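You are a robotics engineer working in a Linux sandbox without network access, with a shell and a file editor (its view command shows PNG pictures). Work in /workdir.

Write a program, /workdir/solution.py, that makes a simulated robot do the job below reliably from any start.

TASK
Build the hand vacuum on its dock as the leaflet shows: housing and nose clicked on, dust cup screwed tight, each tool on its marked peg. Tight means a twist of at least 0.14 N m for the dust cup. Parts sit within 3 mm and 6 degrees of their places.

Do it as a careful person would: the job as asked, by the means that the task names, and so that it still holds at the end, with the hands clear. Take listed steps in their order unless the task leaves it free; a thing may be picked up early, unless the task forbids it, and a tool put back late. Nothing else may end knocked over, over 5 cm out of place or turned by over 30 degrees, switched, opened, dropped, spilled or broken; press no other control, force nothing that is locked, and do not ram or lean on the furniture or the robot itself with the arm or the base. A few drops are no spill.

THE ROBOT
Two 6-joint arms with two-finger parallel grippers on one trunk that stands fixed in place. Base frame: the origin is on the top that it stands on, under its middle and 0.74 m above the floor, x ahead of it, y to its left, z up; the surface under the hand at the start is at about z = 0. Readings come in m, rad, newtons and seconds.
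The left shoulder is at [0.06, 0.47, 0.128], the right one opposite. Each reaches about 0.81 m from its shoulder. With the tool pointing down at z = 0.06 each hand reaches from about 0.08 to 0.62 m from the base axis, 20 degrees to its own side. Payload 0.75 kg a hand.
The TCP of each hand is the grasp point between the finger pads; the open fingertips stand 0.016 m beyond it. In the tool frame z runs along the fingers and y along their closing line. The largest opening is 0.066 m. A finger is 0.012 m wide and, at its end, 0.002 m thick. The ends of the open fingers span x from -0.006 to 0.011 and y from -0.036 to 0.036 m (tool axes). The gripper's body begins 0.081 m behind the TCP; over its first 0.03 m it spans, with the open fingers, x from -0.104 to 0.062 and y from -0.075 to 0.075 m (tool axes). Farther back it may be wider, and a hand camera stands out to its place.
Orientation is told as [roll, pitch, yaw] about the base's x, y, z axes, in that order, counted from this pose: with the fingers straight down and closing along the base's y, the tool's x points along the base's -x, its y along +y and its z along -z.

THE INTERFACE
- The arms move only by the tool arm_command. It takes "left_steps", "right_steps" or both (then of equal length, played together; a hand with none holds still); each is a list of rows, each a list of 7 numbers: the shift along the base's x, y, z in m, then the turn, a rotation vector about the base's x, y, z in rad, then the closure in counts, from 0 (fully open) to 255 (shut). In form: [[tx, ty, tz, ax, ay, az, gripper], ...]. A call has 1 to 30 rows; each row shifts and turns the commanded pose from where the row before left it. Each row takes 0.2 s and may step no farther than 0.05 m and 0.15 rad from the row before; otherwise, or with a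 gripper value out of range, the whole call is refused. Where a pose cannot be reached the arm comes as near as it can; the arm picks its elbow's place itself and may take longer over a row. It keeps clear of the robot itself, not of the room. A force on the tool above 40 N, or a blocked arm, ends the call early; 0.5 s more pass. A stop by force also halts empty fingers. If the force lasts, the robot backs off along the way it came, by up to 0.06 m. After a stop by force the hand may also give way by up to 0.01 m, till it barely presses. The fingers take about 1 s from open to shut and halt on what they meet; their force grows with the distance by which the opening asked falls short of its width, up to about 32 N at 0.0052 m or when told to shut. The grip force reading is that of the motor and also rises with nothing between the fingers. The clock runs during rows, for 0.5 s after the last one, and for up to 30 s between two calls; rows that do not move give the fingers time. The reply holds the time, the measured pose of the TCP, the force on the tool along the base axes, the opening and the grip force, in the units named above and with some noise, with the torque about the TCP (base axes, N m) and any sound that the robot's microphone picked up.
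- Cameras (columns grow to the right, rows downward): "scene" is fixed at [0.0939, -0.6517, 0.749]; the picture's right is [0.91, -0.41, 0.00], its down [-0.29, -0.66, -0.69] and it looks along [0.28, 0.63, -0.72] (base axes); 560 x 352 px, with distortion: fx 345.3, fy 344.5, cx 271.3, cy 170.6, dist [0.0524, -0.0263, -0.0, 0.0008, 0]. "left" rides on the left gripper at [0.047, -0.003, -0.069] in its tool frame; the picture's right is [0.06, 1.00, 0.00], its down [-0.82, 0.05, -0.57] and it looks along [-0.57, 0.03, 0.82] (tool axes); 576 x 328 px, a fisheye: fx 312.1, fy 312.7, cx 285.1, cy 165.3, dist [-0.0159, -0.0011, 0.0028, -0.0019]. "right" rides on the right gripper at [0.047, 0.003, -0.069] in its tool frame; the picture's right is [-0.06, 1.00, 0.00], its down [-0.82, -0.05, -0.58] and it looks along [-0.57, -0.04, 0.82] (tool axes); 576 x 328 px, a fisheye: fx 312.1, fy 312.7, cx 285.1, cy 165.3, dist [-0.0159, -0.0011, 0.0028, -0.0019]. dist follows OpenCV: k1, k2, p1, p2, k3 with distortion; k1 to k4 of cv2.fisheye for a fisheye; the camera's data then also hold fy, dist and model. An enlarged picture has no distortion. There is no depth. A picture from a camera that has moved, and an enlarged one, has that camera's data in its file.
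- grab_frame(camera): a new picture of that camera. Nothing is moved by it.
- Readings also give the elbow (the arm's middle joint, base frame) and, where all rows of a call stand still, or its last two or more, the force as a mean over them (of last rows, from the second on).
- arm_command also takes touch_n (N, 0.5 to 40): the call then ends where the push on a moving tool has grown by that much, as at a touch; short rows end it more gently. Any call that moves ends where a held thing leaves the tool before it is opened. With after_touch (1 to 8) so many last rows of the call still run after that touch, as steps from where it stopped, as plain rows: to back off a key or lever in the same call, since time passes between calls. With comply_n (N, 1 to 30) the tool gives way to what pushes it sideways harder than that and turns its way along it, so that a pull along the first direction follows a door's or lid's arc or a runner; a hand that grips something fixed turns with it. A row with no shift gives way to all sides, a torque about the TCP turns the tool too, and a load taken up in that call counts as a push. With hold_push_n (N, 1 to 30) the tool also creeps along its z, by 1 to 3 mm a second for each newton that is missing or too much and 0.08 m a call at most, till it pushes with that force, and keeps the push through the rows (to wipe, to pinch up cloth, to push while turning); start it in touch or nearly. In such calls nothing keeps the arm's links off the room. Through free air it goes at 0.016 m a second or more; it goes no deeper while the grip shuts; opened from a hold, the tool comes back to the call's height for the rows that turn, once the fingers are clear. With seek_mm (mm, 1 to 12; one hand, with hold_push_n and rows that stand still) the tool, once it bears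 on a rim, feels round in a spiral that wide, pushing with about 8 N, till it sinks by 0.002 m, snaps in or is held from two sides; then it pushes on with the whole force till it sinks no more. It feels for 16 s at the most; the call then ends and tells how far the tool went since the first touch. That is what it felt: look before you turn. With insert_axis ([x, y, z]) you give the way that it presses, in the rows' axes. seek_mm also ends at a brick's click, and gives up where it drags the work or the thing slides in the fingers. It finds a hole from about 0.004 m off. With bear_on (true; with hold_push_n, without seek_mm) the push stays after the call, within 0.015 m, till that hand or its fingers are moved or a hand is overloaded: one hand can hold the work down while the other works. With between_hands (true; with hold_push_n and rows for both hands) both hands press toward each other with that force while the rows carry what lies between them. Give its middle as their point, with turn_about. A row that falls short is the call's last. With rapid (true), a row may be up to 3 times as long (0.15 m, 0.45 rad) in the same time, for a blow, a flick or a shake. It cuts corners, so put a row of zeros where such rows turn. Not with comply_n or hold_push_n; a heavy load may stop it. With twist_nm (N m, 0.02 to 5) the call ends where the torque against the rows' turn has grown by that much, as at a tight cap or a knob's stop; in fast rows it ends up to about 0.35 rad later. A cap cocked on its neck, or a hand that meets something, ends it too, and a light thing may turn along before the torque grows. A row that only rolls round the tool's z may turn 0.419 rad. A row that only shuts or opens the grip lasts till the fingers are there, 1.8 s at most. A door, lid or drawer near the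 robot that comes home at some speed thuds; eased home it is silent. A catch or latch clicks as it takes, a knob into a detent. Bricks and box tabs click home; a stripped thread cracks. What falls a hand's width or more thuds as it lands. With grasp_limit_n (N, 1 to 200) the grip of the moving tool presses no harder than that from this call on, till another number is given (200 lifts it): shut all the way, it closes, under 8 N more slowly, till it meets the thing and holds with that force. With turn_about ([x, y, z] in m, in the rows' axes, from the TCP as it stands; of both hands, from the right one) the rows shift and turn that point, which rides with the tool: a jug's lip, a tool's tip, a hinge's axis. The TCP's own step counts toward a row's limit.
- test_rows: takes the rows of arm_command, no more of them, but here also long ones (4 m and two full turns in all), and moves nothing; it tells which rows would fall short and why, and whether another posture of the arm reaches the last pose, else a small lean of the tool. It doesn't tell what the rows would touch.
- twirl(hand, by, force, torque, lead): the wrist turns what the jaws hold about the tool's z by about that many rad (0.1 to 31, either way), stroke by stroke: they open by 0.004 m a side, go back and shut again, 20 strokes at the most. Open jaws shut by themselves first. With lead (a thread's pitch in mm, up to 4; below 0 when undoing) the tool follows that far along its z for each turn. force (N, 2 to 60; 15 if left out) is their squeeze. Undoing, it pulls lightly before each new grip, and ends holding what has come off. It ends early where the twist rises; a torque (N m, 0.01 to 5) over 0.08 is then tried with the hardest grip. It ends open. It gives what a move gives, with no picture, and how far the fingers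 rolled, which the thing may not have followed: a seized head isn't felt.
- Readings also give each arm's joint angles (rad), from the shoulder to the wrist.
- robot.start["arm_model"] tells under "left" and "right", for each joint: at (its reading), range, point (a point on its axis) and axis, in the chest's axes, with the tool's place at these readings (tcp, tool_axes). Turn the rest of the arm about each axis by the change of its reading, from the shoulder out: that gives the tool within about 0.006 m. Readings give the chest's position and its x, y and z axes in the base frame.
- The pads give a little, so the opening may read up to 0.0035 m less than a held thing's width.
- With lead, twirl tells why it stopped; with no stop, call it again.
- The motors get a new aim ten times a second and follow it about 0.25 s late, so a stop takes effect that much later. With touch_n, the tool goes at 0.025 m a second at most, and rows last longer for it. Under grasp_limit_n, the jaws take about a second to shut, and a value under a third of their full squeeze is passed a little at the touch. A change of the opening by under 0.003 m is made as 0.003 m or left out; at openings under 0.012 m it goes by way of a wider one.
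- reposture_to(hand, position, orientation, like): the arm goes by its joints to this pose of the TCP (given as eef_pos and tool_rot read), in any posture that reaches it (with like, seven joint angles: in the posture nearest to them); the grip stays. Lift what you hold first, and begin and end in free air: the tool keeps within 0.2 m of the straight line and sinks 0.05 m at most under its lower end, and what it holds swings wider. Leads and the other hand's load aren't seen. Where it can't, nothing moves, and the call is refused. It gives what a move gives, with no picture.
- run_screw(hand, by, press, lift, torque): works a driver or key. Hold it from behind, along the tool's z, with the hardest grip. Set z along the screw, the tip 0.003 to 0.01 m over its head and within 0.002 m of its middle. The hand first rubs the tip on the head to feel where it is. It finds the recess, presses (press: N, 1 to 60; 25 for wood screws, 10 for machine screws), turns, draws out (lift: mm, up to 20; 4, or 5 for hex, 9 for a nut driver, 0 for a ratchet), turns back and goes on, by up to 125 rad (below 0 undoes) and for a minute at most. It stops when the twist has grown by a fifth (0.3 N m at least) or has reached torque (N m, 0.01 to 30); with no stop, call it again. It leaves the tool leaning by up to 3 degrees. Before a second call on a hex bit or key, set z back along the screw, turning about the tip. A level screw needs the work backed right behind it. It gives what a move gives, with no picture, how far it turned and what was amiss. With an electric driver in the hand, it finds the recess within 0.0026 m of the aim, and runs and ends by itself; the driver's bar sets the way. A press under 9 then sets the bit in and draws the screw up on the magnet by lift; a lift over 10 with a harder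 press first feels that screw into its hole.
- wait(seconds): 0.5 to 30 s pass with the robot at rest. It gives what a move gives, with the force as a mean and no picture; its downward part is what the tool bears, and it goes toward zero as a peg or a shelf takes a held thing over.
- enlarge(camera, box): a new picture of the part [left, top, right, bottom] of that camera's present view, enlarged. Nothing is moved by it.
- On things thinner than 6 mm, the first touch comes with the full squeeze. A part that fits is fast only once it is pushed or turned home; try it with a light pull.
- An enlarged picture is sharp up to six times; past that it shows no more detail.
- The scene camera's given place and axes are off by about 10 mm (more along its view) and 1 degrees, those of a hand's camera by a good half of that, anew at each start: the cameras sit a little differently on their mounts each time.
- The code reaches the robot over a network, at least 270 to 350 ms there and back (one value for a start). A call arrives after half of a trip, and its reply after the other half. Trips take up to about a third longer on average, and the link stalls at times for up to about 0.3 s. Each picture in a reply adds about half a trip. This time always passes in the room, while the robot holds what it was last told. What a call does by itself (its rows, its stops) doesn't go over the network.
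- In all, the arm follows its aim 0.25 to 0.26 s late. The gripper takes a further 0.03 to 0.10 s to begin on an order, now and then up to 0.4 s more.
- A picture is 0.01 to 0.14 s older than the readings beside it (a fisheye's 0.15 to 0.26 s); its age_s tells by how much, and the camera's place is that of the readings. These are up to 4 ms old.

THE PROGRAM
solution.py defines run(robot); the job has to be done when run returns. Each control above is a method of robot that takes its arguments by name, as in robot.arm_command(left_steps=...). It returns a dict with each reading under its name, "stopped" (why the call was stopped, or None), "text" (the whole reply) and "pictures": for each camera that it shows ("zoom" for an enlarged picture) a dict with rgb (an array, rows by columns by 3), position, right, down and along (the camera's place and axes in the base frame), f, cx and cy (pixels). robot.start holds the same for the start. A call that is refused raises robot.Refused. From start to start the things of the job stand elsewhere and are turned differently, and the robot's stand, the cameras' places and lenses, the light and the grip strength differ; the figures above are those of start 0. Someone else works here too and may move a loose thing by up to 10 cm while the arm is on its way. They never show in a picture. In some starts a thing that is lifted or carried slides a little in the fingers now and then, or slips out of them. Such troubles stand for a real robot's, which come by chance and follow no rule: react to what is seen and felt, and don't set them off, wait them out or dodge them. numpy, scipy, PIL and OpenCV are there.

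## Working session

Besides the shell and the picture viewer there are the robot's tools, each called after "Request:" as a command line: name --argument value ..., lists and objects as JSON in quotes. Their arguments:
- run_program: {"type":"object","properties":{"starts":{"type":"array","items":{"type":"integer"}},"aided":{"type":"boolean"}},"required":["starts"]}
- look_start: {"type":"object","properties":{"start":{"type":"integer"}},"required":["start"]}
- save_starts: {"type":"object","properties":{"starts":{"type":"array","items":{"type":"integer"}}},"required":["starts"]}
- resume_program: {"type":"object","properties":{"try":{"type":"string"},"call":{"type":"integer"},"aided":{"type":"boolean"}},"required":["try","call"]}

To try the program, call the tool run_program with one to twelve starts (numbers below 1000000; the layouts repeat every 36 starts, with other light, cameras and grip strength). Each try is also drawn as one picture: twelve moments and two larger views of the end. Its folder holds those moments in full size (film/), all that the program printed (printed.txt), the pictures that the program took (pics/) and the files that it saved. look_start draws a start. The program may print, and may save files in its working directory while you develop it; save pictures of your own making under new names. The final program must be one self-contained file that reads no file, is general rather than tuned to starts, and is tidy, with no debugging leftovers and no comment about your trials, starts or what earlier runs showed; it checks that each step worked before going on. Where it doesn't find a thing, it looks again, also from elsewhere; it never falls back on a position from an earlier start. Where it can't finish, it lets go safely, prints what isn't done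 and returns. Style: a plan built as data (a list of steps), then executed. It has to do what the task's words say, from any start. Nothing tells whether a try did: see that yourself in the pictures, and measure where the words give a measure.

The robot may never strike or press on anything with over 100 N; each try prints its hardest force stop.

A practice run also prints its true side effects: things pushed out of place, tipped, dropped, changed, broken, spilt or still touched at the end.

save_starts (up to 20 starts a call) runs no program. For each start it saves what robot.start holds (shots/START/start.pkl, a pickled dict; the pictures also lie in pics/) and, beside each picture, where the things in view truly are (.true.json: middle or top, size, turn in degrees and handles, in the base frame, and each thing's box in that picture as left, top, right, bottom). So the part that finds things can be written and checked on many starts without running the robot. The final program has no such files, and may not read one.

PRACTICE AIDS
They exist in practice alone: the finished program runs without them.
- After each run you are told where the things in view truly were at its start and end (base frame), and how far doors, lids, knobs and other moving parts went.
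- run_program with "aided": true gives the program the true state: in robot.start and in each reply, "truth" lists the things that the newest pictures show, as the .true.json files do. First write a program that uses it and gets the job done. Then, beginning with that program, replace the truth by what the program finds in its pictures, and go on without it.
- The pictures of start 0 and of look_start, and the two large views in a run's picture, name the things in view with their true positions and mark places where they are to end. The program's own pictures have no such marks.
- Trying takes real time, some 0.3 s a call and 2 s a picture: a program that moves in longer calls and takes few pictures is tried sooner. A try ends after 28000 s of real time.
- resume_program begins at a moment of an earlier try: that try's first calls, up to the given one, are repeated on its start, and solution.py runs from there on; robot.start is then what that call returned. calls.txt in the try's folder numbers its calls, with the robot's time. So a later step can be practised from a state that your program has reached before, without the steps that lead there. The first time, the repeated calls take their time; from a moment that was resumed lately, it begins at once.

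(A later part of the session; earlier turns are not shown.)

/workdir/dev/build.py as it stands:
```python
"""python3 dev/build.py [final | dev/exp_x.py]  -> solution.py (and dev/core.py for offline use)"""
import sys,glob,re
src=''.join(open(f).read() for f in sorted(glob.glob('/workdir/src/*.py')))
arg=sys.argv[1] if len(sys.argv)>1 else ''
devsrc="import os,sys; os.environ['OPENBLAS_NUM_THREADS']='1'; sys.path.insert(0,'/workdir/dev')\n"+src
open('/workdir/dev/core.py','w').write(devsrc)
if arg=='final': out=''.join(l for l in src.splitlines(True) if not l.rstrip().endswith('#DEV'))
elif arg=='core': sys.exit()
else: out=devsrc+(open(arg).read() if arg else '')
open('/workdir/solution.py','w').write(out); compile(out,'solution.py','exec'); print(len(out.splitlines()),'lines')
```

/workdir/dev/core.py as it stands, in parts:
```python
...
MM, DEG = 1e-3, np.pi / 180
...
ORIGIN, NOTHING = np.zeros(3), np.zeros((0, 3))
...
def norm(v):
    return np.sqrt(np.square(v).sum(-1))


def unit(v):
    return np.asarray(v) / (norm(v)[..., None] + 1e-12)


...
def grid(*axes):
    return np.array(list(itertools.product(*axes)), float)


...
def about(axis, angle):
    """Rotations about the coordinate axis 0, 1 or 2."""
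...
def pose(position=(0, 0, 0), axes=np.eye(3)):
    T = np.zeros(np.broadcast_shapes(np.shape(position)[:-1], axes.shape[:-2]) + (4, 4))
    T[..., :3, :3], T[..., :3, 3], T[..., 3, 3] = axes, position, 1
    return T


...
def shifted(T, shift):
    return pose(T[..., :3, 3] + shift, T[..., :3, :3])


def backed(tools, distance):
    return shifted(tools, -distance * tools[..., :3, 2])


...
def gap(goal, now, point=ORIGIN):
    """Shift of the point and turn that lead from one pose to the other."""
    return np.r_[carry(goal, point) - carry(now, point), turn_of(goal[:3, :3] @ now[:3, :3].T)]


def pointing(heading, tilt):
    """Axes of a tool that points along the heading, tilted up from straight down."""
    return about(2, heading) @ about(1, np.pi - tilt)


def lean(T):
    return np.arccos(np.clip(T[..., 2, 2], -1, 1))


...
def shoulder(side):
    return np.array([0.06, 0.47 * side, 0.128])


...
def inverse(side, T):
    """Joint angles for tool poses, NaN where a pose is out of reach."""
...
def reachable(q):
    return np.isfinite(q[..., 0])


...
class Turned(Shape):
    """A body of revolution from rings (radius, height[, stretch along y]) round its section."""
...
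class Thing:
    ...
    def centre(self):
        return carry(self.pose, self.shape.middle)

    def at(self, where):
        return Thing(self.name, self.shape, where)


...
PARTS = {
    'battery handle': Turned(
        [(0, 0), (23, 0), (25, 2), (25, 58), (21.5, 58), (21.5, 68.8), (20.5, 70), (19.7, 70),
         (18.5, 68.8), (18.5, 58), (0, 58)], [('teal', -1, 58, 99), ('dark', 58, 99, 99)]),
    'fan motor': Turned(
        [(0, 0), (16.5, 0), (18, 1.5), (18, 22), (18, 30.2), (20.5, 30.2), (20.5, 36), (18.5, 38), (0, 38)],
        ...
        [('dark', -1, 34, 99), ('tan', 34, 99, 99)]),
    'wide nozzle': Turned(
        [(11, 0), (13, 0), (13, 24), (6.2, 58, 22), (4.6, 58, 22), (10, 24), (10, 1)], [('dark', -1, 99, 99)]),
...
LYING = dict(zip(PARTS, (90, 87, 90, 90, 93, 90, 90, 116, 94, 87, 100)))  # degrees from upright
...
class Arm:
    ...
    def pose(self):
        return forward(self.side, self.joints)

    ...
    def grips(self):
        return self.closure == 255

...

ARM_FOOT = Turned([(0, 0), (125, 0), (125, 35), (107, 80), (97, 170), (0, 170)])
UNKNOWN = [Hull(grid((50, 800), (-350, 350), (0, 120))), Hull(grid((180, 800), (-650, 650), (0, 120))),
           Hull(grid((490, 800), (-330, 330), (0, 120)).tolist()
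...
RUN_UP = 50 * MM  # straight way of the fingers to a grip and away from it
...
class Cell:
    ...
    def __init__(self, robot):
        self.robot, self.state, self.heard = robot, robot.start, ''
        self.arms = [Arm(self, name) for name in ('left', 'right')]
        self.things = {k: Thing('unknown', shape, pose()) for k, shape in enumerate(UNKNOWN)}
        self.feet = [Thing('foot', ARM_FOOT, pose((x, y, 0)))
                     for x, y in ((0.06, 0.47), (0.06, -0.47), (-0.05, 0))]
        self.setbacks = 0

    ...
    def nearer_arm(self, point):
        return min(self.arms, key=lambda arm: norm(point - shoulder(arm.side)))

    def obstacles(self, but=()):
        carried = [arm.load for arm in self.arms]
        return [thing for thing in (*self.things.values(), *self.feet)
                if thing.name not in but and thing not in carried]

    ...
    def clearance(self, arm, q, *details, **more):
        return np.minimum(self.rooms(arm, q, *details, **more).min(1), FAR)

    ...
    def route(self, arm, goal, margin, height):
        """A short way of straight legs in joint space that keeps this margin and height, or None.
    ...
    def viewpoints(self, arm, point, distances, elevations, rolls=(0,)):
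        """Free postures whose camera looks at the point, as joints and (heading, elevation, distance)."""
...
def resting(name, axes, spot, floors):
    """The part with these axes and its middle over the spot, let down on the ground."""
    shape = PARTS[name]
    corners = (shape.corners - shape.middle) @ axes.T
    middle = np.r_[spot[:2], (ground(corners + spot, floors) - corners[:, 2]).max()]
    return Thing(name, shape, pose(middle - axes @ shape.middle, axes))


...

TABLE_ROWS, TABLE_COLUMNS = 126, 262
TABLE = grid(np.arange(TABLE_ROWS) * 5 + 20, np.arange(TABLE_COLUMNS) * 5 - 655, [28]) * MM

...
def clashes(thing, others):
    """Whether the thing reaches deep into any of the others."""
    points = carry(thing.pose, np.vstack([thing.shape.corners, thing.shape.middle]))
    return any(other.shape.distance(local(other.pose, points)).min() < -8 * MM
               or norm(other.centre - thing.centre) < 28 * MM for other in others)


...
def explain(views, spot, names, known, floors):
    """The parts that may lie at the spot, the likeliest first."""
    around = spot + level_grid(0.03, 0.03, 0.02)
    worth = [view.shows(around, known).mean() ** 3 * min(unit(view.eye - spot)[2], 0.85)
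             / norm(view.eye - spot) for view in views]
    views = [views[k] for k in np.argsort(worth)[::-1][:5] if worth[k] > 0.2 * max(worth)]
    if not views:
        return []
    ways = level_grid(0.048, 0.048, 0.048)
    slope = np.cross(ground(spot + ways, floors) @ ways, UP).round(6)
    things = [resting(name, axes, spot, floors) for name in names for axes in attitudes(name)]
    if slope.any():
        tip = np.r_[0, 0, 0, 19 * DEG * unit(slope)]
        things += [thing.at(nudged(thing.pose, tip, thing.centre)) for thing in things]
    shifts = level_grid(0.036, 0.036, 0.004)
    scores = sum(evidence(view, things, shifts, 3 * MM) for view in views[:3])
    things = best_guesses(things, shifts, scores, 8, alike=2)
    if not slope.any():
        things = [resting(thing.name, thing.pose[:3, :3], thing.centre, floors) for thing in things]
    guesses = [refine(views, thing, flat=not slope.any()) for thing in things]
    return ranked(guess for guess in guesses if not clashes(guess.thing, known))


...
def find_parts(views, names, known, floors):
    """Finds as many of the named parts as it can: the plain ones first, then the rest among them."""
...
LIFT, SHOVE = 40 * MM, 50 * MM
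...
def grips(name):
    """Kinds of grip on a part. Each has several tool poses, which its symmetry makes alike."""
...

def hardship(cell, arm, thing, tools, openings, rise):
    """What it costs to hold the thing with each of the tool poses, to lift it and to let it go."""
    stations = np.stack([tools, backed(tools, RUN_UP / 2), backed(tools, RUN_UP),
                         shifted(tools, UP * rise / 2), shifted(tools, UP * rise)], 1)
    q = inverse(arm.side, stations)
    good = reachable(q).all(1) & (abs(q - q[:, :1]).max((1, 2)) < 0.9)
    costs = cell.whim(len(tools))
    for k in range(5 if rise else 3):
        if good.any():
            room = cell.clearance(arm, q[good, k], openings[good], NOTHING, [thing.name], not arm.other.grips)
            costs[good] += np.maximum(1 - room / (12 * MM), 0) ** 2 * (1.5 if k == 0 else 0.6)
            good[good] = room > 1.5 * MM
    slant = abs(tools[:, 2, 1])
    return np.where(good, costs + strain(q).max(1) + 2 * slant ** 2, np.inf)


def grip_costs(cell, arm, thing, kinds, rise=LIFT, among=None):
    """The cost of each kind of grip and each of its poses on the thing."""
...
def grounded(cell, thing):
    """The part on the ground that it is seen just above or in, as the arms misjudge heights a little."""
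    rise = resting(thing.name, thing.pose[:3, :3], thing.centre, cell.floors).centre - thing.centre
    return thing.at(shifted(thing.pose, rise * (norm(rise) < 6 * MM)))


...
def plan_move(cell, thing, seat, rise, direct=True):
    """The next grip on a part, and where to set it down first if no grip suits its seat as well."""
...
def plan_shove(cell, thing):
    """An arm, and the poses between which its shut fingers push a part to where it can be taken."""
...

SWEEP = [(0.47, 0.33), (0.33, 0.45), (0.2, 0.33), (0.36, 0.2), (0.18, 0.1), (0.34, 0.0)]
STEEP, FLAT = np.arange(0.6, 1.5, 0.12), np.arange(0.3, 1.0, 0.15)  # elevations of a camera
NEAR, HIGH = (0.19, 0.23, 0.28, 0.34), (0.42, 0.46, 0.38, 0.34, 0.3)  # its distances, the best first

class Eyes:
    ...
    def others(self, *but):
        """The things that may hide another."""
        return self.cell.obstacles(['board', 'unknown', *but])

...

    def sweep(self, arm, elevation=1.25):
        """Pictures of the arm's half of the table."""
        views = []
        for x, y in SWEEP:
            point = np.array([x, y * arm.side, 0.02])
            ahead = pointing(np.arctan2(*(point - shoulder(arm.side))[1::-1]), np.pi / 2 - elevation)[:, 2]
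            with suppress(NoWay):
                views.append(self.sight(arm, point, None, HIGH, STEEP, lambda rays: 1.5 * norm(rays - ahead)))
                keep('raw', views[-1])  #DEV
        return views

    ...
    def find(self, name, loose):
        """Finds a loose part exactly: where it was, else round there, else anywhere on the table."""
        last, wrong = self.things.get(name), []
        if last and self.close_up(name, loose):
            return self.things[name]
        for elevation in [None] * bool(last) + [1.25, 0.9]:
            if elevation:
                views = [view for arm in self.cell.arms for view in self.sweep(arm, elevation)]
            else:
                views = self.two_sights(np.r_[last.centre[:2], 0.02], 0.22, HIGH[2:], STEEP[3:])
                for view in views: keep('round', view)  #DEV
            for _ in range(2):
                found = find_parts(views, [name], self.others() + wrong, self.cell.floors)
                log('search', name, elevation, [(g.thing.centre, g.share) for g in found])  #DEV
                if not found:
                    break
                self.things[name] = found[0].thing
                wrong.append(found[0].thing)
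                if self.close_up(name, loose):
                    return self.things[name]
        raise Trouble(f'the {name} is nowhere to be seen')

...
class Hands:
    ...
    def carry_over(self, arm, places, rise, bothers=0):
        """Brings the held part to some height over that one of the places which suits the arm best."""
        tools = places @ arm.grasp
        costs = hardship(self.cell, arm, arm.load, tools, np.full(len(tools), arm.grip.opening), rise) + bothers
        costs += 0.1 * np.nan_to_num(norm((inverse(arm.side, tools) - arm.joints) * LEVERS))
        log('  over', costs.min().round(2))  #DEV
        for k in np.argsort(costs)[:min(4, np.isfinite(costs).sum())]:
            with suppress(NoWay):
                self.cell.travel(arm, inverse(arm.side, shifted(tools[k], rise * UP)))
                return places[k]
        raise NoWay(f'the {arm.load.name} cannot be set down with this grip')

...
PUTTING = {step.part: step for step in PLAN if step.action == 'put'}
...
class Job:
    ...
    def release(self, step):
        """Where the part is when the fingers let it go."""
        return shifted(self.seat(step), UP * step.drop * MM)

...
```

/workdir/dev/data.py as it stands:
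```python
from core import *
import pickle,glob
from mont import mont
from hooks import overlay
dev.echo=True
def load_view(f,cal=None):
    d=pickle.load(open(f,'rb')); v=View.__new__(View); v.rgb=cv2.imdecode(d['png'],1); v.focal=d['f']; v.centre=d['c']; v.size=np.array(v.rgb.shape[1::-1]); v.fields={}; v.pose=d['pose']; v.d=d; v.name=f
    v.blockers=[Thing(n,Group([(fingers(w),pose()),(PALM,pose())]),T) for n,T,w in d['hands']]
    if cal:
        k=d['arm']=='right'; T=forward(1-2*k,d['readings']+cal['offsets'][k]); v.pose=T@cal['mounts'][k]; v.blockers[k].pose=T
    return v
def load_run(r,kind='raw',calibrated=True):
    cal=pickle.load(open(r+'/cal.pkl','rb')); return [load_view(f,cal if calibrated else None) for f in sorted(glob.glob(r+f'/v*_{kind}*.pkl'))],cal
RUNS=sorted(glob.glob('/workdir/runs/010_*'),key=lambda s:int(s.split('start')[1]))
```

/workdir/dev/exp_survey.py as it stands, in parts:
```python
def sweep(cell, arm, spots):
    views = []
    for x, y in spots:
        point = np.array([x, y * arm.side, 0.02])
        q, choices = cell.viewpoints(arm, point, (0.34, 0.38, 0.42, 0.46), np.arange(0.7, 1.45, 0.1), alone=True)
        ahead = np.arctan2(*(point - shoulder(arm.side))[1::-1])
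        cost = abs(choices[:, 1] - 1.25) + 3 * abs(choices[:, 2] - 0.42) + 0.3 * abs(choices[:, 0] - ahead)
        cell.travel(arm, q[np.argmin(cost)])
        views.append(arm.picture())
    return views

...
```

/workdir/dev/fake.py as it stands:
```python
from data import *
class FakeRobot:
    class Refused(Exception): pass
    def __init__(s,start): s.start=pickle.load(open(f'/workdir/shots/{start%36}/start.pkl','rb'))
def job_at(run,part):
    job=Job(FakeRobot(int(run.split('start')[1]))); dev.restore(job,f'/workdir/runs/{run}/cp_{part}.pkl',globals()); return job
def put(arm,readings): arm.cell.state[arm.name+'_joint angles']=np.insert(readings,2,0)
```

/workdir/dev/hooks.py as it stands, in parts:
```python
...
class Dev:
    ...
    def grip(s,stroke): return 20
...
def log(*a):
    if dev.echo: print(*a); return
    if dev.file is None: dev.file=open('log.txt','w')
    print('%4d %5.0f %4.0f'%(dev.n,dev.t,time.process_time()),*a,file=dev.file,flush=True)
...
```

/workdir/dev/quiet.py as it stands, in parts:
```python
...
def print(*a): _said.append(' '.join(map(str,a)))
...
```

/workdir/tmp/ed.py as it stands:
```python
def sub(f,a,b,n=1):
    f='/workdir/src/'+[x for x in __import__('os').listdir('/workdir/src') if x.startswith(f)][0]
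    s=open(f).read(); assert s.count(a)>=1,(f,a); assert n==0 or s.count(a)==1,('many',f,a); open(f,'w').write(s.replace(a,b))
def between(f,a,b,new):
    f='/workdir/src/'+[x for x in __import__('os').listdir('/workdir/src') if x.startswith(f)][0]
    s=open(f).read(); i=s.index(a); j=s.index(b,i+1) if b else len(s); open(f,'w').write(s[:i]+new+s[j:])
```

View /workdir/tmp/a.png

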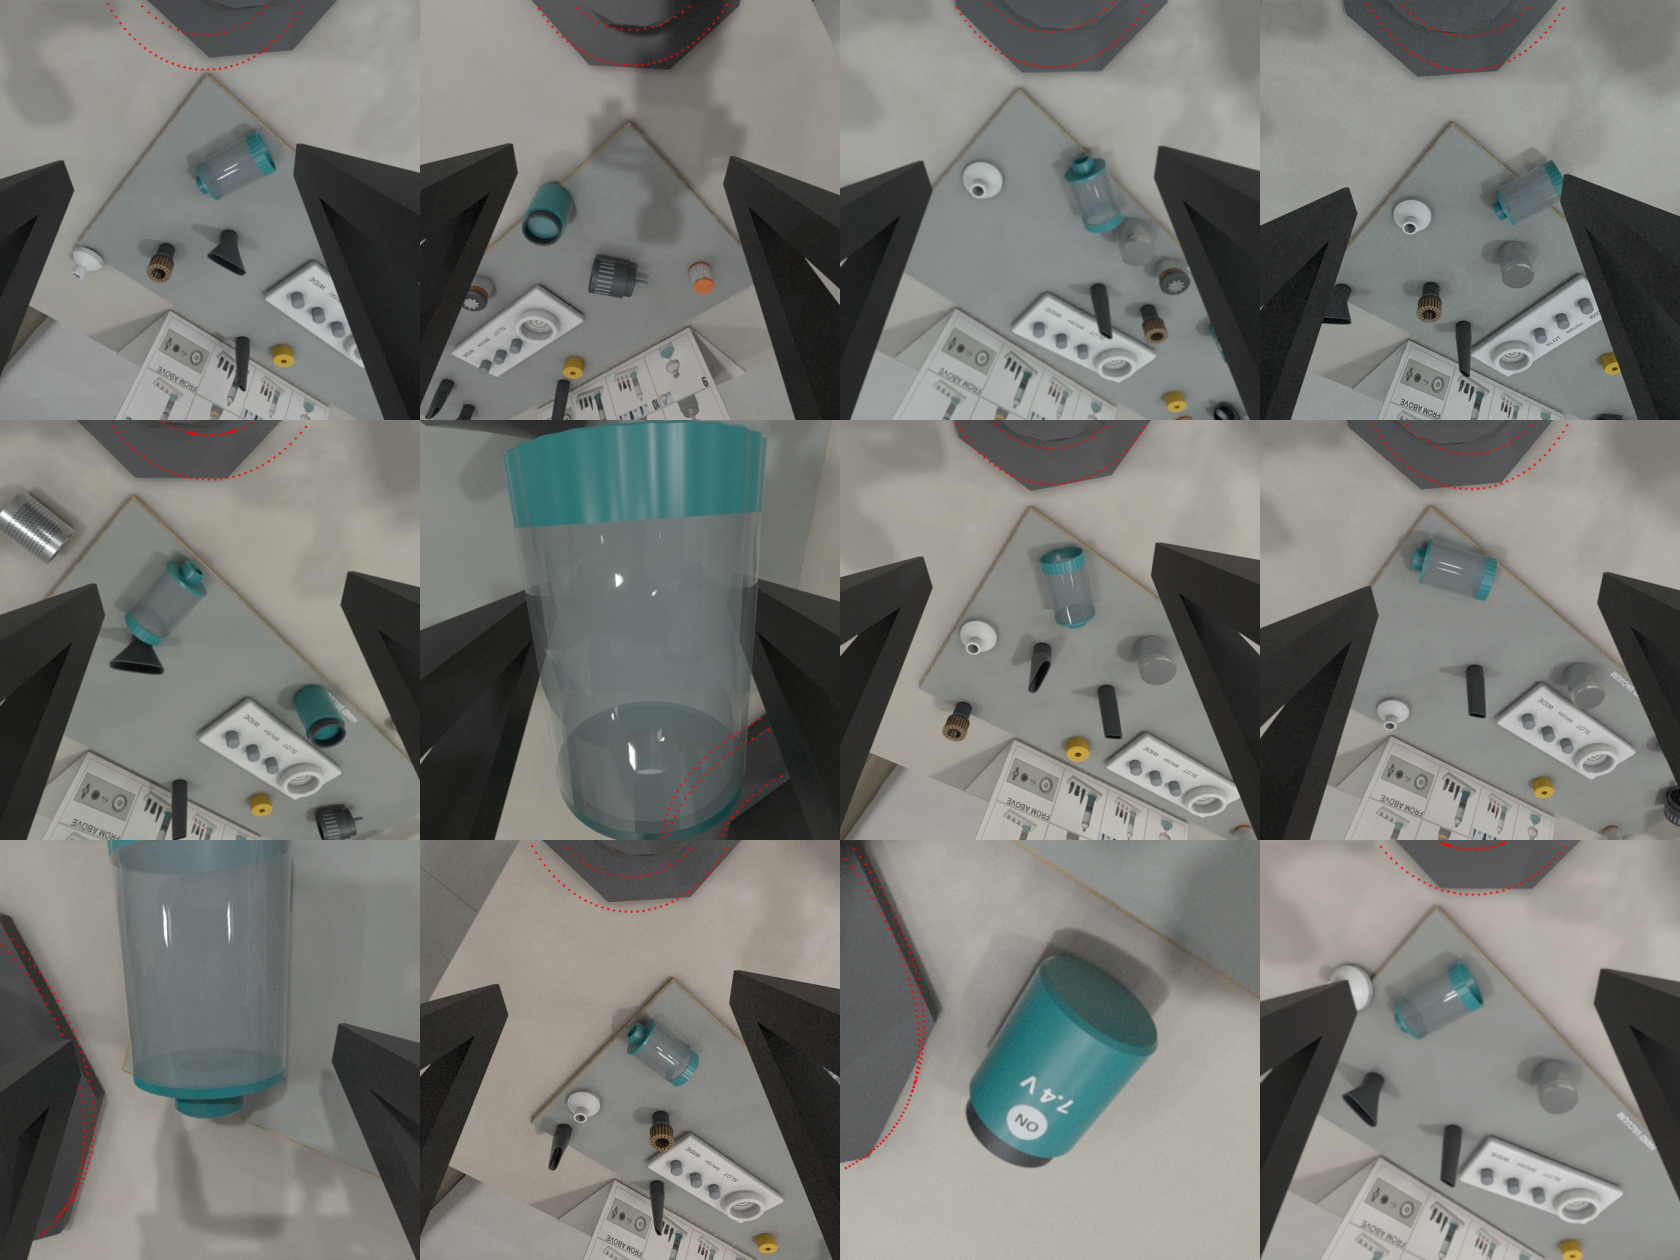

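```bash
cd /workdir/dev; python3 - <<'E'
import re,glob,collections,numpy as np
D=collections.defaultdict(list)
for f in glob.glob('/workdir/runs/0[23][02580]_start*/log.txt'):
    t=open(f).read()
    for m in re.finditer(r'look (\S+ \S+) \[\(\S+, \d+, \S+, (\d+)\).*?tilt (\d+).*?shut \S+ for (\S+) .*?in hand (\S+) moved \[(.*?)\]',t,re.S):
        if len(m[0])<6000 and float(m[5])>0.36: D[m[1],'lying' if 40<int(m[2])<140 else 'stand',round(float(m[4])*1e3)].append([float(x) for x in m[6].split()])
for k in sorted(D):
    a=np.array(D[k]); print(k,len(a),np.median(a,0)[:3].round(1),(1.48*np.median(abs(a-np.median(a,0)),0))[:3].round(1))
E
grep -l "cannot be set down with" ../runs/*/log.txt ../runs/*/printed.txt; cat > t_wide.py <<'E'
from fake import *
import hooks
for run in sys.argv[1:]:
    job=job_at(run,'put_wide_nozzle'); cell=job.cell; step=PUTTING['wide nozzle']; part=job.things[step.part]
    for arm in cell.arms: put(arm,inverse(arm.side, pose((0.27, 0.42 * arm.side, 0.3), pointing(-0.3 * arm.side, 0.2)))); arm.closure=0
    if lean(part.pose)<1: continue
    kinds=grips(step.part); now=np.array([grip_costs(cell,a,grounded(cell,part),kinds) for a in cell.arms]).min(2)
    seat=part.at(job.release(step)); print(run,part.centre)
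    for k,kind in zip(*np.nonzero(np.isfinite(now))):
        arm=cell.arms[k]
        if abs(kinds.tilts[kind])>95*DEG: continue
        out=[]
        for sink in (0,1.5,3):
            q=inverse(arm.side,backed(seat.pose@kinds.poses[kind],-sink*MM)); q=q[reachable(q)]
            out.append(cell.clearance(arm,q,np.full(len(q),kinds.openings[kind]),NOTHING,[step.part],True).max()*1e3 if len(q) else np.nan)
        if out[0]>0: print('  ',arm.name,round(kinds.tilts[kind]/DEG),kinds.widths[kind].round(3),(kinds.poses[kind,0,:3,3]*1e3).round(1),'now',now[k,kind].round(2),np.round(out,1))
E
python3 t_wide.py $(cd ../runs; ls -d 030_start202 028_start* 025_start* 022_start* | while read r; do [ -f $r/cp_put_wide_nozzle.pkl ] && echo $r; done) 2>&1 | head -70
```

```text
('battery handle', 'lying', 50) 12 [ 0.  -0.4 -0.8] [0.4 0.2 0.4]
('battery handle', 'stand', 50) 26 [-0.1 -0.1 -0.9] [1.  0.1 1.3]
('dust cup', 'lying', 50) 39 [ 0.2  0.2 -1.6] [0.9 0.4 1. ]
('dust cup', 'stand', 50) 10 [-0.2 -0.1 -0.6] [0.5 0.2 1.8]
('dusting brush', 'lying', 26) 1 [-0.9  0.   2.1] [0. 0. 0.]
('dusting brush', 'lying', 34) 13 [ 0.4  0.  -0.7] [1.5 0.1 2.5]
('dusting brush', 'lying', 50) 7 [-0.9 -0.1 -1.8] [1.2 0.1 0.6]
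('dusting brush', 'stand', 34) 18 [-0.5  0.  -0.6] [0.7 0.2 0.7]
('dusting brush', 'stand', 50) 3 [-0.2 -0.2 -1.4] [0.3 0.  0.1]
('fan motor', 'stand', 41) 1 [2.6 0.1 2.7] [0. 0. 0.]
('foam filter', 'lying', 37) 1 [-1.9  0.   2.9] [0. 0. 0.]
('foam filter', 'stand', 37) 52 [-0.8 -0.1  0.9] [1.1 0.3 1.8]
('mesh shroud', 'lying', 43) 9 [ 0.   0.3 -0.8] [1.  0.6 0.6]
('mesh shroud', 'lying', 50) 7 [-0.5 -0.2 -1.6] [0.6 0.4 1. ]
('mesh shroud', 'stand', 43) 34 [ 0.1 -0.  -1. ] [1.5 0.2 1.4]
('mesh shroud', 'stand', 50) 1 [ 0.8 -0.6 -0.9] [0. 0. 0.]
('motor housing', 'lying', 50) 36 [ 0.5 -0.1 -1.9] [1.4 0.3 1.3]
('motor housing', 'stand', 50) 9 [ 0.  -0.2 -1. ] [0.3 0.3 1. ]
('nose cone', 'stand', 19) 22 [-0.4  0.1 -1. ] [0.9 0.3 0.5]
('pleated filter', 'lying', 29) 4 [ 0.6 -0.  -0.8] [0.2 0.1 0.3]
('pleated filter', 'lying', 50) 2 [-1.  -0.6 -2. ] [0.7 0.3 0.2]
('pleated filter', 'stand', 29) 39 [-0.7 -0.1 -1.1] [1.2 0.3 0.9]
('slot nozzle', 'stand', 21) 1 [-1.4  0.4 -0.9] [0. 0. 0.]
('slot nozzle', 'stand', 24) 7 [-0.4  0.2 -1.7] [0.6 0.1 1. ]
('slot nozzle', 'stand', 26) 34 [-0.  -0.1 -0.8] [1.7 0.2 1.6]
('wide nozzle', 'lying', 26) 21 [ 0.1  0.1 -2. ] [1.  0.4 0.9]
('wide nozzle', 'lying', 50) 5 [-0.5 -0.1 -1.1] [0.3 0.1 0.7]
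('wide nozzle', 'stand', 23) 1 [ 2.3 -0.4  1.1] [0. 0. 0.]
('wide nozzle', 'stand', 26) 1 [ 1.  -0.5 -0.7] [0. 0. 0.]
('wide nozzle', 'stand', 56) 32 [-0.4  0.  -1.4] [0.8 0.6 1.3]
../runs/015_start1/log.txt
../runs/015_start18/log.txt
../runs/015_start4/log.txt
../runs/016_start4/log.txt
../runs/017_start79/log.txt
../runs/022_start133/log.txt
../runs/022_start136/log.txt
../runs/028_start166/log.txt
../runs/028_start182/log.txt
../runs/028_start194/log.txt
../runs/030_start202/log.txt
../runs/015_start1/printed.txt
../runs/015_start18/printed.txt
../runs/015_start4/printed.txt
../runs/016_start4/printed.txt
../runs/017_start79/printed.txt
../runs/022_start133/printed.txt
../runs/022_start136/printed.txt
../runs/026_start166/printed.txt
../runs/028_start166/printed.txt
../runs/028_start182/printed.txt
../runs/028_start194/printed.txt
../runs/030_start202/printed.txt
../runs/031_start247/printed.txt
022_start115 [ 0.528  -0.305   0.0111]
022_start135 [ 0.44   -0.377   0.0123]
022_start136 [ 0.485  -0.4465  0.0092]
   right -45 0.026 [ 9.2  0.  17.4] now 0.53 [4.8 3.8 2.7]
   right 60 0.026 [-7.2  0.  20.1] now 0.4 [3.5 2.8 2. ]
   right -52 0.026 [ 9.8  0.  16.2] now 0.63 [5.  4.1 3.2]
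   right 52 0.026 [-6.1  0.  21. ] now 0.61 [3.4 2.5 1.6]
028_start166 [ 0.4353 -0.4642  0.0133]
   right -45 0.026 [ 9.2  0.  17.4] now 0.66 [4.8 3.8 2.7]
   right 60 0.026 [-7.2  0.  20.1] now 0.28 [3.5 2.8 2. ]
   right -52 0.026 [ 9.8  0.  16.2] now 0.61 [5.  4.1 3.2]
   right 52 0.026 [-6.1  0.  21. ] now 0.27 [3.4 2.5 1.6]
028_start175 [ 0.5305 -0.3545  0.0111]
028_start182 [ 0.5375 -0.3587  0.0116]
028_start199 [ 0.5331 -0.35    0.0086]
030_start202 [ 0.435  -0.4654  0.0127]
   right -45 0.026 [ 9.2  0.  17.4] now 0.65 [4.8 3.8 2.7]
   right 60 0.026 [-7.2  0.  20.1] now 0.27 [3.5 2.8 2. ]
   right -52 0.026 [ 9.8  0.  16.2] now 0.6 [5.  4.1 3.2]
   right 52 0.026 [-6.1  0.  21. ] now 0.28 [3.4 2.5 1.6]
```

```bash
cd /workdir; for r in 022_start133 022_start136 028_start182 028_start194 028_start166; do echo "== $r"; grep -v "follow\|kept\|checkpoint\|  spot\|stops so far\|settle\|reset\|compare\|  error" runs/$r/log.txt | grep -B7 "cannot be set down" | grep "plan\|in hand\|over\|TROUBLE\|look" | cut -c17-170; done
```

```text
== 022_start133
look wide nozzle [('wide', 41, 0.91, 0), ('wide', 41, 0.9, 0), ('wide', 40, 0.89, 0), ('wide', 10, 0.24, 180), ('wide', 9, 0.2, 180), ('wide', 8, 0.17, 10
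plan 1.12 right tilt 30 direct
  in hand 0.38 moved [-0.6  0.8 -2.7 -1.3  0.5  1.4] width 0.053
  over inf
##### TROUBLE the wide nozzle cannot be set down with this grip
look wide nozzle [('wide', 44, 0.92, 0), ('wide', 44, 0.92, 0), ('wide', 44, 0.92, 0), ('wide', 21, 0.43, 100), ('wide', 20, 0.41, 100), ('wide', 13, 0.26
plan 1.12 right tilt 30 direct
  in hand 0.47 moved [-2.6  0.1 -1.9 -0.6  0.4  0.5] width 0.0528
  over inf
##### TROUBLE the wide nozzle cannot be set down with this grip
== 022_start136
look wide nozzle [('wide', 40, 0.8, 99), ('wide', 40, 0.8, 100), ('wide', 34, 0.69, 101), ('wide', 15, 0.34, 103), ('wide', 14, 0.3, 118), ('wide', 13, 0.
plan 1.5 right tilt 52 direct
  in hand 0.5 moved [-0.6  1.4 -2.6  0.9 -1.7 -2.2] width 0.025
  over inf
##### TROUBLE the wide nozzle cannot be set down with this grip
== 028_start182
look wide nozzle [('wide', 44, 0.86, 97), ('wide', 43, 0.86, 100), ('wide', 43, 0.85, 100), ('wide', 15, 0.32, 100), ('wide', 14, 0.31, 100), ('wide', 13,
plan 1.16 right tilt 52 direct
  in hand 0.41 moved [-1.4 -0.  -2.  -4.7 -0.2 -3.9] width 0.0249
  over inf
##### TROUBLE the wide nozzle cannot be set down with this grip
== 028_start194
look wide nozzle [('wide', 41, 0.9, 0), ('wide', 41, 0.91, 0), ('wide', 41, 0.91, 0), ('wide', 13, 0.32, 180), ('wide', 13, 0.31, 180), ('wide', 10, 0.22,
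plan 0.39 right tilt 15 direct
  in hand 0.41 moved [-11.8   0.9  14.9  -0.1  36.5   0.6] width 0.0526
  over inf
##### TROUBLE the wide nozzle cannot be set down with this grip
== 028_start166
look wide nozzle [('wide', 45, 0.89, 99), ('wide', 45, 0.89, 100), ('wide', 45, 0.89, 99), ('wide', 25, 0.53, 115), ('wide', 18, 0.4, 110), ('wide', 18, 0
plan 1.13 right tilt 52 direct
  in hand 0.46 moved [-1.   0.2 -3.  -0.2  0.   0.1] width 0.0251
  over inf
##### TROUBLE the wide nozzle cannot be set down with this grip
```

```bash
cd /workdir/tmp; python3 - <<'E'
from ed import *
sub('g',"    if not views:\n        return []\n","    if not views or not names:\n        return []\n")
sub('g',"TABLE_ROWS, TABLE_COLUMNS = 126, 262\nTABLE = grid(np.arange(TABLE_ROWS) * 5 + 20,","TABLE_ROWS, TABLE_COLUMNS = 146, 262\nTABLE = grid(np.arange(TABLE_ROWS) * 5 - 80,")
sub('e',"ARM_FOOT = Turned([(0, 0), (125, 0), (125, 35), (107, 80), (97, 170), (0, 170)])\n",
"""TRUNK = Turned([(0, 0), (54, 0), (54, 65), (46, 75), (46, 125), (28, 140), (28, 300), (0, 300)])
ARM_FOOT = Turned([(0, 0), (103, 0), (103, 10), (72, 10), (72, 80), (0, 80)])
BERTH = Turned([(0, 0), (125, 0), (125, 35), (107, 80), (97, 170), (0, 170)])  # that the robot gives an arm's foot
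""")
sub('e',"""        self.feet = [Thing('foot', ARM_FOOT, pose((x, y, 0)))
                     for x, y in ((0.06, 0.47), (0.06, -0.47), (-0.05, 0))]
""","""        self.body = [Thing('trunk', TRUNK, pose())] + [
            Thing(name, shape, pose(shoulder(arm.side) * (1, 1, 0)))
            for arm in self.arms for name, shape in (('foot', ARM_FOOT), ('berth', BERTH))]
""")
sub('e',"*self.feet)","*self.body)")
sub('i',"['board', 'unknown', *but]","['board', 'unknown', 'berth', *but]")
sub('i',"(0.18, 0.1), (0.34, 0.0)]\n","(0.18, 0.1), (0.34, 0.0)]\nFRINGE = [(0.03, 0.16), (0.28, 0.58), (0.54, 0.48)]  # where only a part that has rolled away would lie\n")
sub('i',"def sweep(self, arm, elevation=1.25):","def sweep(self, arm, elevation, spots=SWEEP):")
sub('i',"for x, y in SWEEP:","for x, y in spots:")
sub('i',"""        for elevation in [None] * bool(last) + [1.25, 0.9]:
            if elevation:
                views = [view for arm in self.cell.arms for view in self.sweep(arm, elevation)]
""","""        for elevation, spots in [(None, None)] * bool(last) + [(1.25, SWEEP), (0.9, SWEEP + FRINGE)]:
            if spots:
                views = [view for arm in self.cell.arms for view in self.sweep(arm, elevation, spots)]
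""")
sub('h',"def hardship(cell, arm, thing, tools, openings, rise):","def hardship(cell, arm, thing, tools, openings, rise, least=1.5 * MM):")
sub('h',"room > 1.5 * MM","room > least")
sub('j',"        costs = hardship(self.cell, arm, arm.load, tools, np.full(len(tools), arm.grip.opening), rise) + bothers\n","        costs = bothers + hardship(self.cell, arm, arm.load, tools, np.full(len(tools), arm.grip.opening), rise, 0)\n")
E
cd /workdir; grep -n "feet" src/*.py dev/*.py | head; python3 dev/build.py core; cat > dev/t_survey.py <<'E'
from fake import *
import hooks,time
def quiet(*a): pass
import core; core.log=quiet
for run in sys.argv[1:]:
    job=job_at(run,'secure'); cell=job.cell; ref=dict(job.things)
    cal=dict(offsets=[a.offsets for a in cell.arms],mounts=[a.mount for a in cell.arms])
    fs=[f for f in sorted(glob.glob(f'/workdir/runs/{run}/v*_raw.pkl')) if int(f.split('/v')[-1][:3])<32][:12]
    views=[load_view(f,cal) for f in fs]
    for n in PARTS: job.things.pop(n,None)
    t=time.process_time(); g=find_parts(views,list(PARTS),job.eyes.others(),[ref['board']]); found={x.thing.name:x for x in g}
    o=[]
    for n in PARTS:
        if n not in found: o.append(n+' missing'); continue
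        if n not in ref: o.append(n+' new'); continue
        e=norm(found[n].thing.centre-ref[n].centre)*1e3
        if e>12: o.append('%s off %.0f share %.2f at %s'%(n,e,found[n].share,found[n].thing.centre.round(3)))
    log0=open(f'/workdir/runs/{run}/log.txt').read(); 
    print(run,len(views),round(time.process_time()-t),o,'| was',log0.split('survey check')[1].split('\n')[0],flush=True)
E
cd dev; R=($(cd ../runs; ls -d 030_start* 028_start{175,166,182,183,186,194,195,199,181} 025_start{144,145,148,154,155,157,160})); (timeout 570 python3 t_survey.py ${R[@]:0:14} > ../tmp/s1.txt 2>&1 &); timeout 570 python3 t_survey.py ${R[@]:14} > ../tmp/s2.txt 2>&1; sleep 5; cat ../tmp/s1.txt ../tmp/s2.txt
```

```text
dev/core.py:1012:        self.feet = [Thing('foot', ARM_FOOT, pose((x, y, 0)))
dev/core.py:1044:        return [thing for thing in (*self.things.values(), *self.feet)
dev/t_body.py:10:        foot=cell.feet[1]; dd=foot.shape.distance(local(foot.pose,c))[:-3]-r[:-3]; j=dd.argmin()
dev/t_find.py:18:    known=[Thing('dock',DOCK,dock),leaf]+Cell(FakeRobot(st)).feet
025_start144 12 24 [] | was  []
025_start145 12 21 [] | was  []
025_start148 12 27 [] | was  []
025_start154 12 19 [] | was  []
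025_start155 12 24 [] | was  ['motor housing off 16 mm -2 deg']
025_start157 12 26 [] | was  []
025_start160 12 27 [] | was  []
028_start166 12 27 [] | was  []
028_start175 12 23 [] | was  []
028_start181 12 29 [] | was  []
028_start182 12 37 [] | was  []
028_start183 12 25 [] | was  ['fan motor off 3 mm 14 deg']
028_start186 12 35 [] | was  []
028_start194 12 29 [] | was  []
028_start195 12 27 [] | was  []
028_start199 12 23 [] | was  []
030_start201 12 27 [] | was  []
030_start202 12 18 [] | was  []
030_start204 12 25 ['slot nozzle off 787 share 0.63 at [0.406 0.688 0.01 ]'] | was  ['slot nozzle off 786 mm 94 deg']
030_start209 12 26 [] | was  []
030_start211 12 19 [] | was  []
030_start212 12 23 [] | was  []
030_start215 12 25 [] | was  []
030_start220 12 40 [] | was  []
030_start221 12 29 [] | was  []
030_start224 12 27 [] | was  []
030_start226 12 31 [] | was  []
030_start227 12 29 [] | was  []
```

```bash
cd /workdir; awk '/survey check/{p=1} /===== keep/{p=0} p' runs/030_start204/log.txt | grep -v "follow\|kept\|checkpoint\|  spot\|stops so far\|settle" | cut -c1-190 | head -12; cat > dev/t_post2.py <<'E'
from fake import *
import core,time
core.log=lambda *a: None
job=job_at('030_start204','put_mesh_shroud'); cell=job.cell
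for arm in cell.arms: put(arm,inverse(arm.side, pose((0.27, 0.42 * arm.side, 0.3), pointing(-0.3 * arm.side, 0.2)))-arm.offsets); arm.closure=0
cell.setbacks=1
def case(name,xy,heading,tilt=None):
    old=job.things[name]; step=PUTTING[name]
    part=job.things[name]=resting(name,about(2,heading*DEG)@about(1,(LYING[name] if tilt is None else tilt)*DEG),np.r_[xy,0],cell.floors)
    t=time.process_time(); o=[name,xy,heading,'clash' if clashes(part,job.eyes.others(name)) else '']
    for k in range(3):
        try:
            m=plan_move(cell,part,job.release(step),step.rise); o.append('grip %s %.1f %s'%(m.arm.name,m.cost,'direct' if m.place is None else 'via')); break
        except NoWay:
            try:
                arm,a,b=plan_shove(cell,part); w=unit(gap(b,a)[:3]); o.append('shove %s tip %s way %s z %s'%(arm.name,a[:3,3].round(3),w[:2].round(1),a[:3,2].round(1)))
                q=inverse(arm.side,backed(a,RUN_UP)); o.append('route' if cell.route(arm,q,0.006,0.01) is not None else 'NO ROUTE')
                part.pose=shifted(part.pose,SHOVE*w)
            except NoWay as e: o.append(str(e)); break
    try: o.append('views %d'%len(cell.viewpoints(cell.nearer_arm(np.r_[xy,0]),np.r_[xy,0.02],NEAR,STEEP)[0]))
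    except NoWay: o.append('no view')
    print(*o,round(time.process_time()-t),'s',flush=True); job.things[name]=old
case('mesh shroud',(0.074,0.007),102)
case('mesh shroud',(0.074,0.007),-78)
case('dust cup',(0.07,-0.03),67)
case('mesh shroud',(0.077,0.0),0)
case('slot nozzle',(0.06,0.03),120)
case('mesh shroud',(0.0,0.15),80)
case('mesh shroud',(-0.05,-0.2),80)
case('dust cup',(0.16,-0.39),130)
case('mesh shroud',(0.12,-0.36),150)
case('mesh shroud',(0.5,0.0),90)
case('mesh shroud',(0.3,0.6),20)
case('mesh shroud',(0.6,0.45),20)
E
cd dev; timeout 570 python3 t_post2.py
```

```text
  56   101   42 survey check ['slot nozzle off 786 mm 94 deg']
  60   139   42 look nose cone [('nose', 32, 0.64, 21), ('nose', 32, 0.63, 24), ('nose', 19, 0.36, 13), ('nose', 15, 0.3, 126), ('nose', 14, 0.32, 109), ('nose', 14, 0.31, 109)]
  60   139   42   fit [[0.54 0.48]] [ 0.5159 -0.3967  0.0245] 21.5
  65   153   43 look slot nozzle [('nose', 10, 0.21, 0), ('nose', 8, 0.18, 116), ('nose', 7, 0.17, 116), ('nose', 7, 0.16, 116), ('nose', 7, 0.16, 116), ('nose', 7, 0.15, 116)]
  65   153   43   fit [[0.02 0.08]] [0.4435 0.7281 0.0169] 1.3
  69   162   45 search slot nozzle None []
  94   201   49 search slot nozzle 1.25 [(array([ 0.485 , -0.0925,  0.0513]), np.float64(0.7363359266948305))]
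  98   211   49 look slot nozzle [('slot', 37, 0.88, 0), ('slot', 37, 0.88, 0), ('slot', 36, 0.84, 0), ('slot', 23, 0.54, 179), ('slot', 23, 0.52, 179), ('slot', 17, 0.36, 88)]
  98   211   49     mouth [1.2 5. ] -0.8
  98   211   49     mouth [1.25 5.09] 0.3
  98   211   49   fit [[0.55 0.47]] [ 0.4834 -0.0936  0.0541] 0.1
mesh shroud (0.074, 0.007) 102  shove left tip [0.06  0.044 0.022] way [ 0.7 -0.7] z [-0.4 -0.7 -0.6] route grip right 2.1 direct views 121 7 s
mesh shroud (0.074, 0.007) -78  shove left tip [0.062 0.043 0.022] way [ 0.7 -0.7] z [-0.6 -0.5 -0.6] route grip left 0.8 direct views 121 6 s
dust cup (0.07, -0.03) 67  shove left tip [0.068 0.019 0.022] way [ 0.4 -0.9] z [-0.4 -0.7 -0.6] route grip left 0.9 direct views 168 11 s
mesh shroud (0.077, 0.0) 0  grip left 0.3 direct views 125 0 s
slot nozzle (0.06, 0.03) 120  shove right tip [ 0.076 -0.02   0.022] way [0.4 0.9] z [-0.7  0.3 -0.6] route grip left 3.1 via views 134 17 s
mesh shroud (0.0, 0.15) 80  grip left 1.1 direct views 320 0 s
mesh shroud (-0.05, -0.2) 80  grip right 0.8 direct views 319 0 s
dust cup (0.16, -0.39) 130  shove right tip [ 0.193 -0.435  0.034] way [0. 1.] z [-0.6  0.5 -0.6] route grip right 0.4 direct views 71 8 s
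mesh shroud (0.12, -0.36) 150  no grip on the mesh shroud, and no way to push it views 67 5 s
mesh shroud (0.5, 0.0) 90  shove left tip [0.497 0.039 0.034] way [-0.7 -0.7] z [ 0.1 -0.8 -0.6] route grip left 0.2 direct views 62 8 s
mesh shroud (0.3, 0.6) 20  grip left 0.2 direct views 314 0 s
mesh shroud (0.6, 0.45) 20  grip left 0.9 direct views 262 0 s
```

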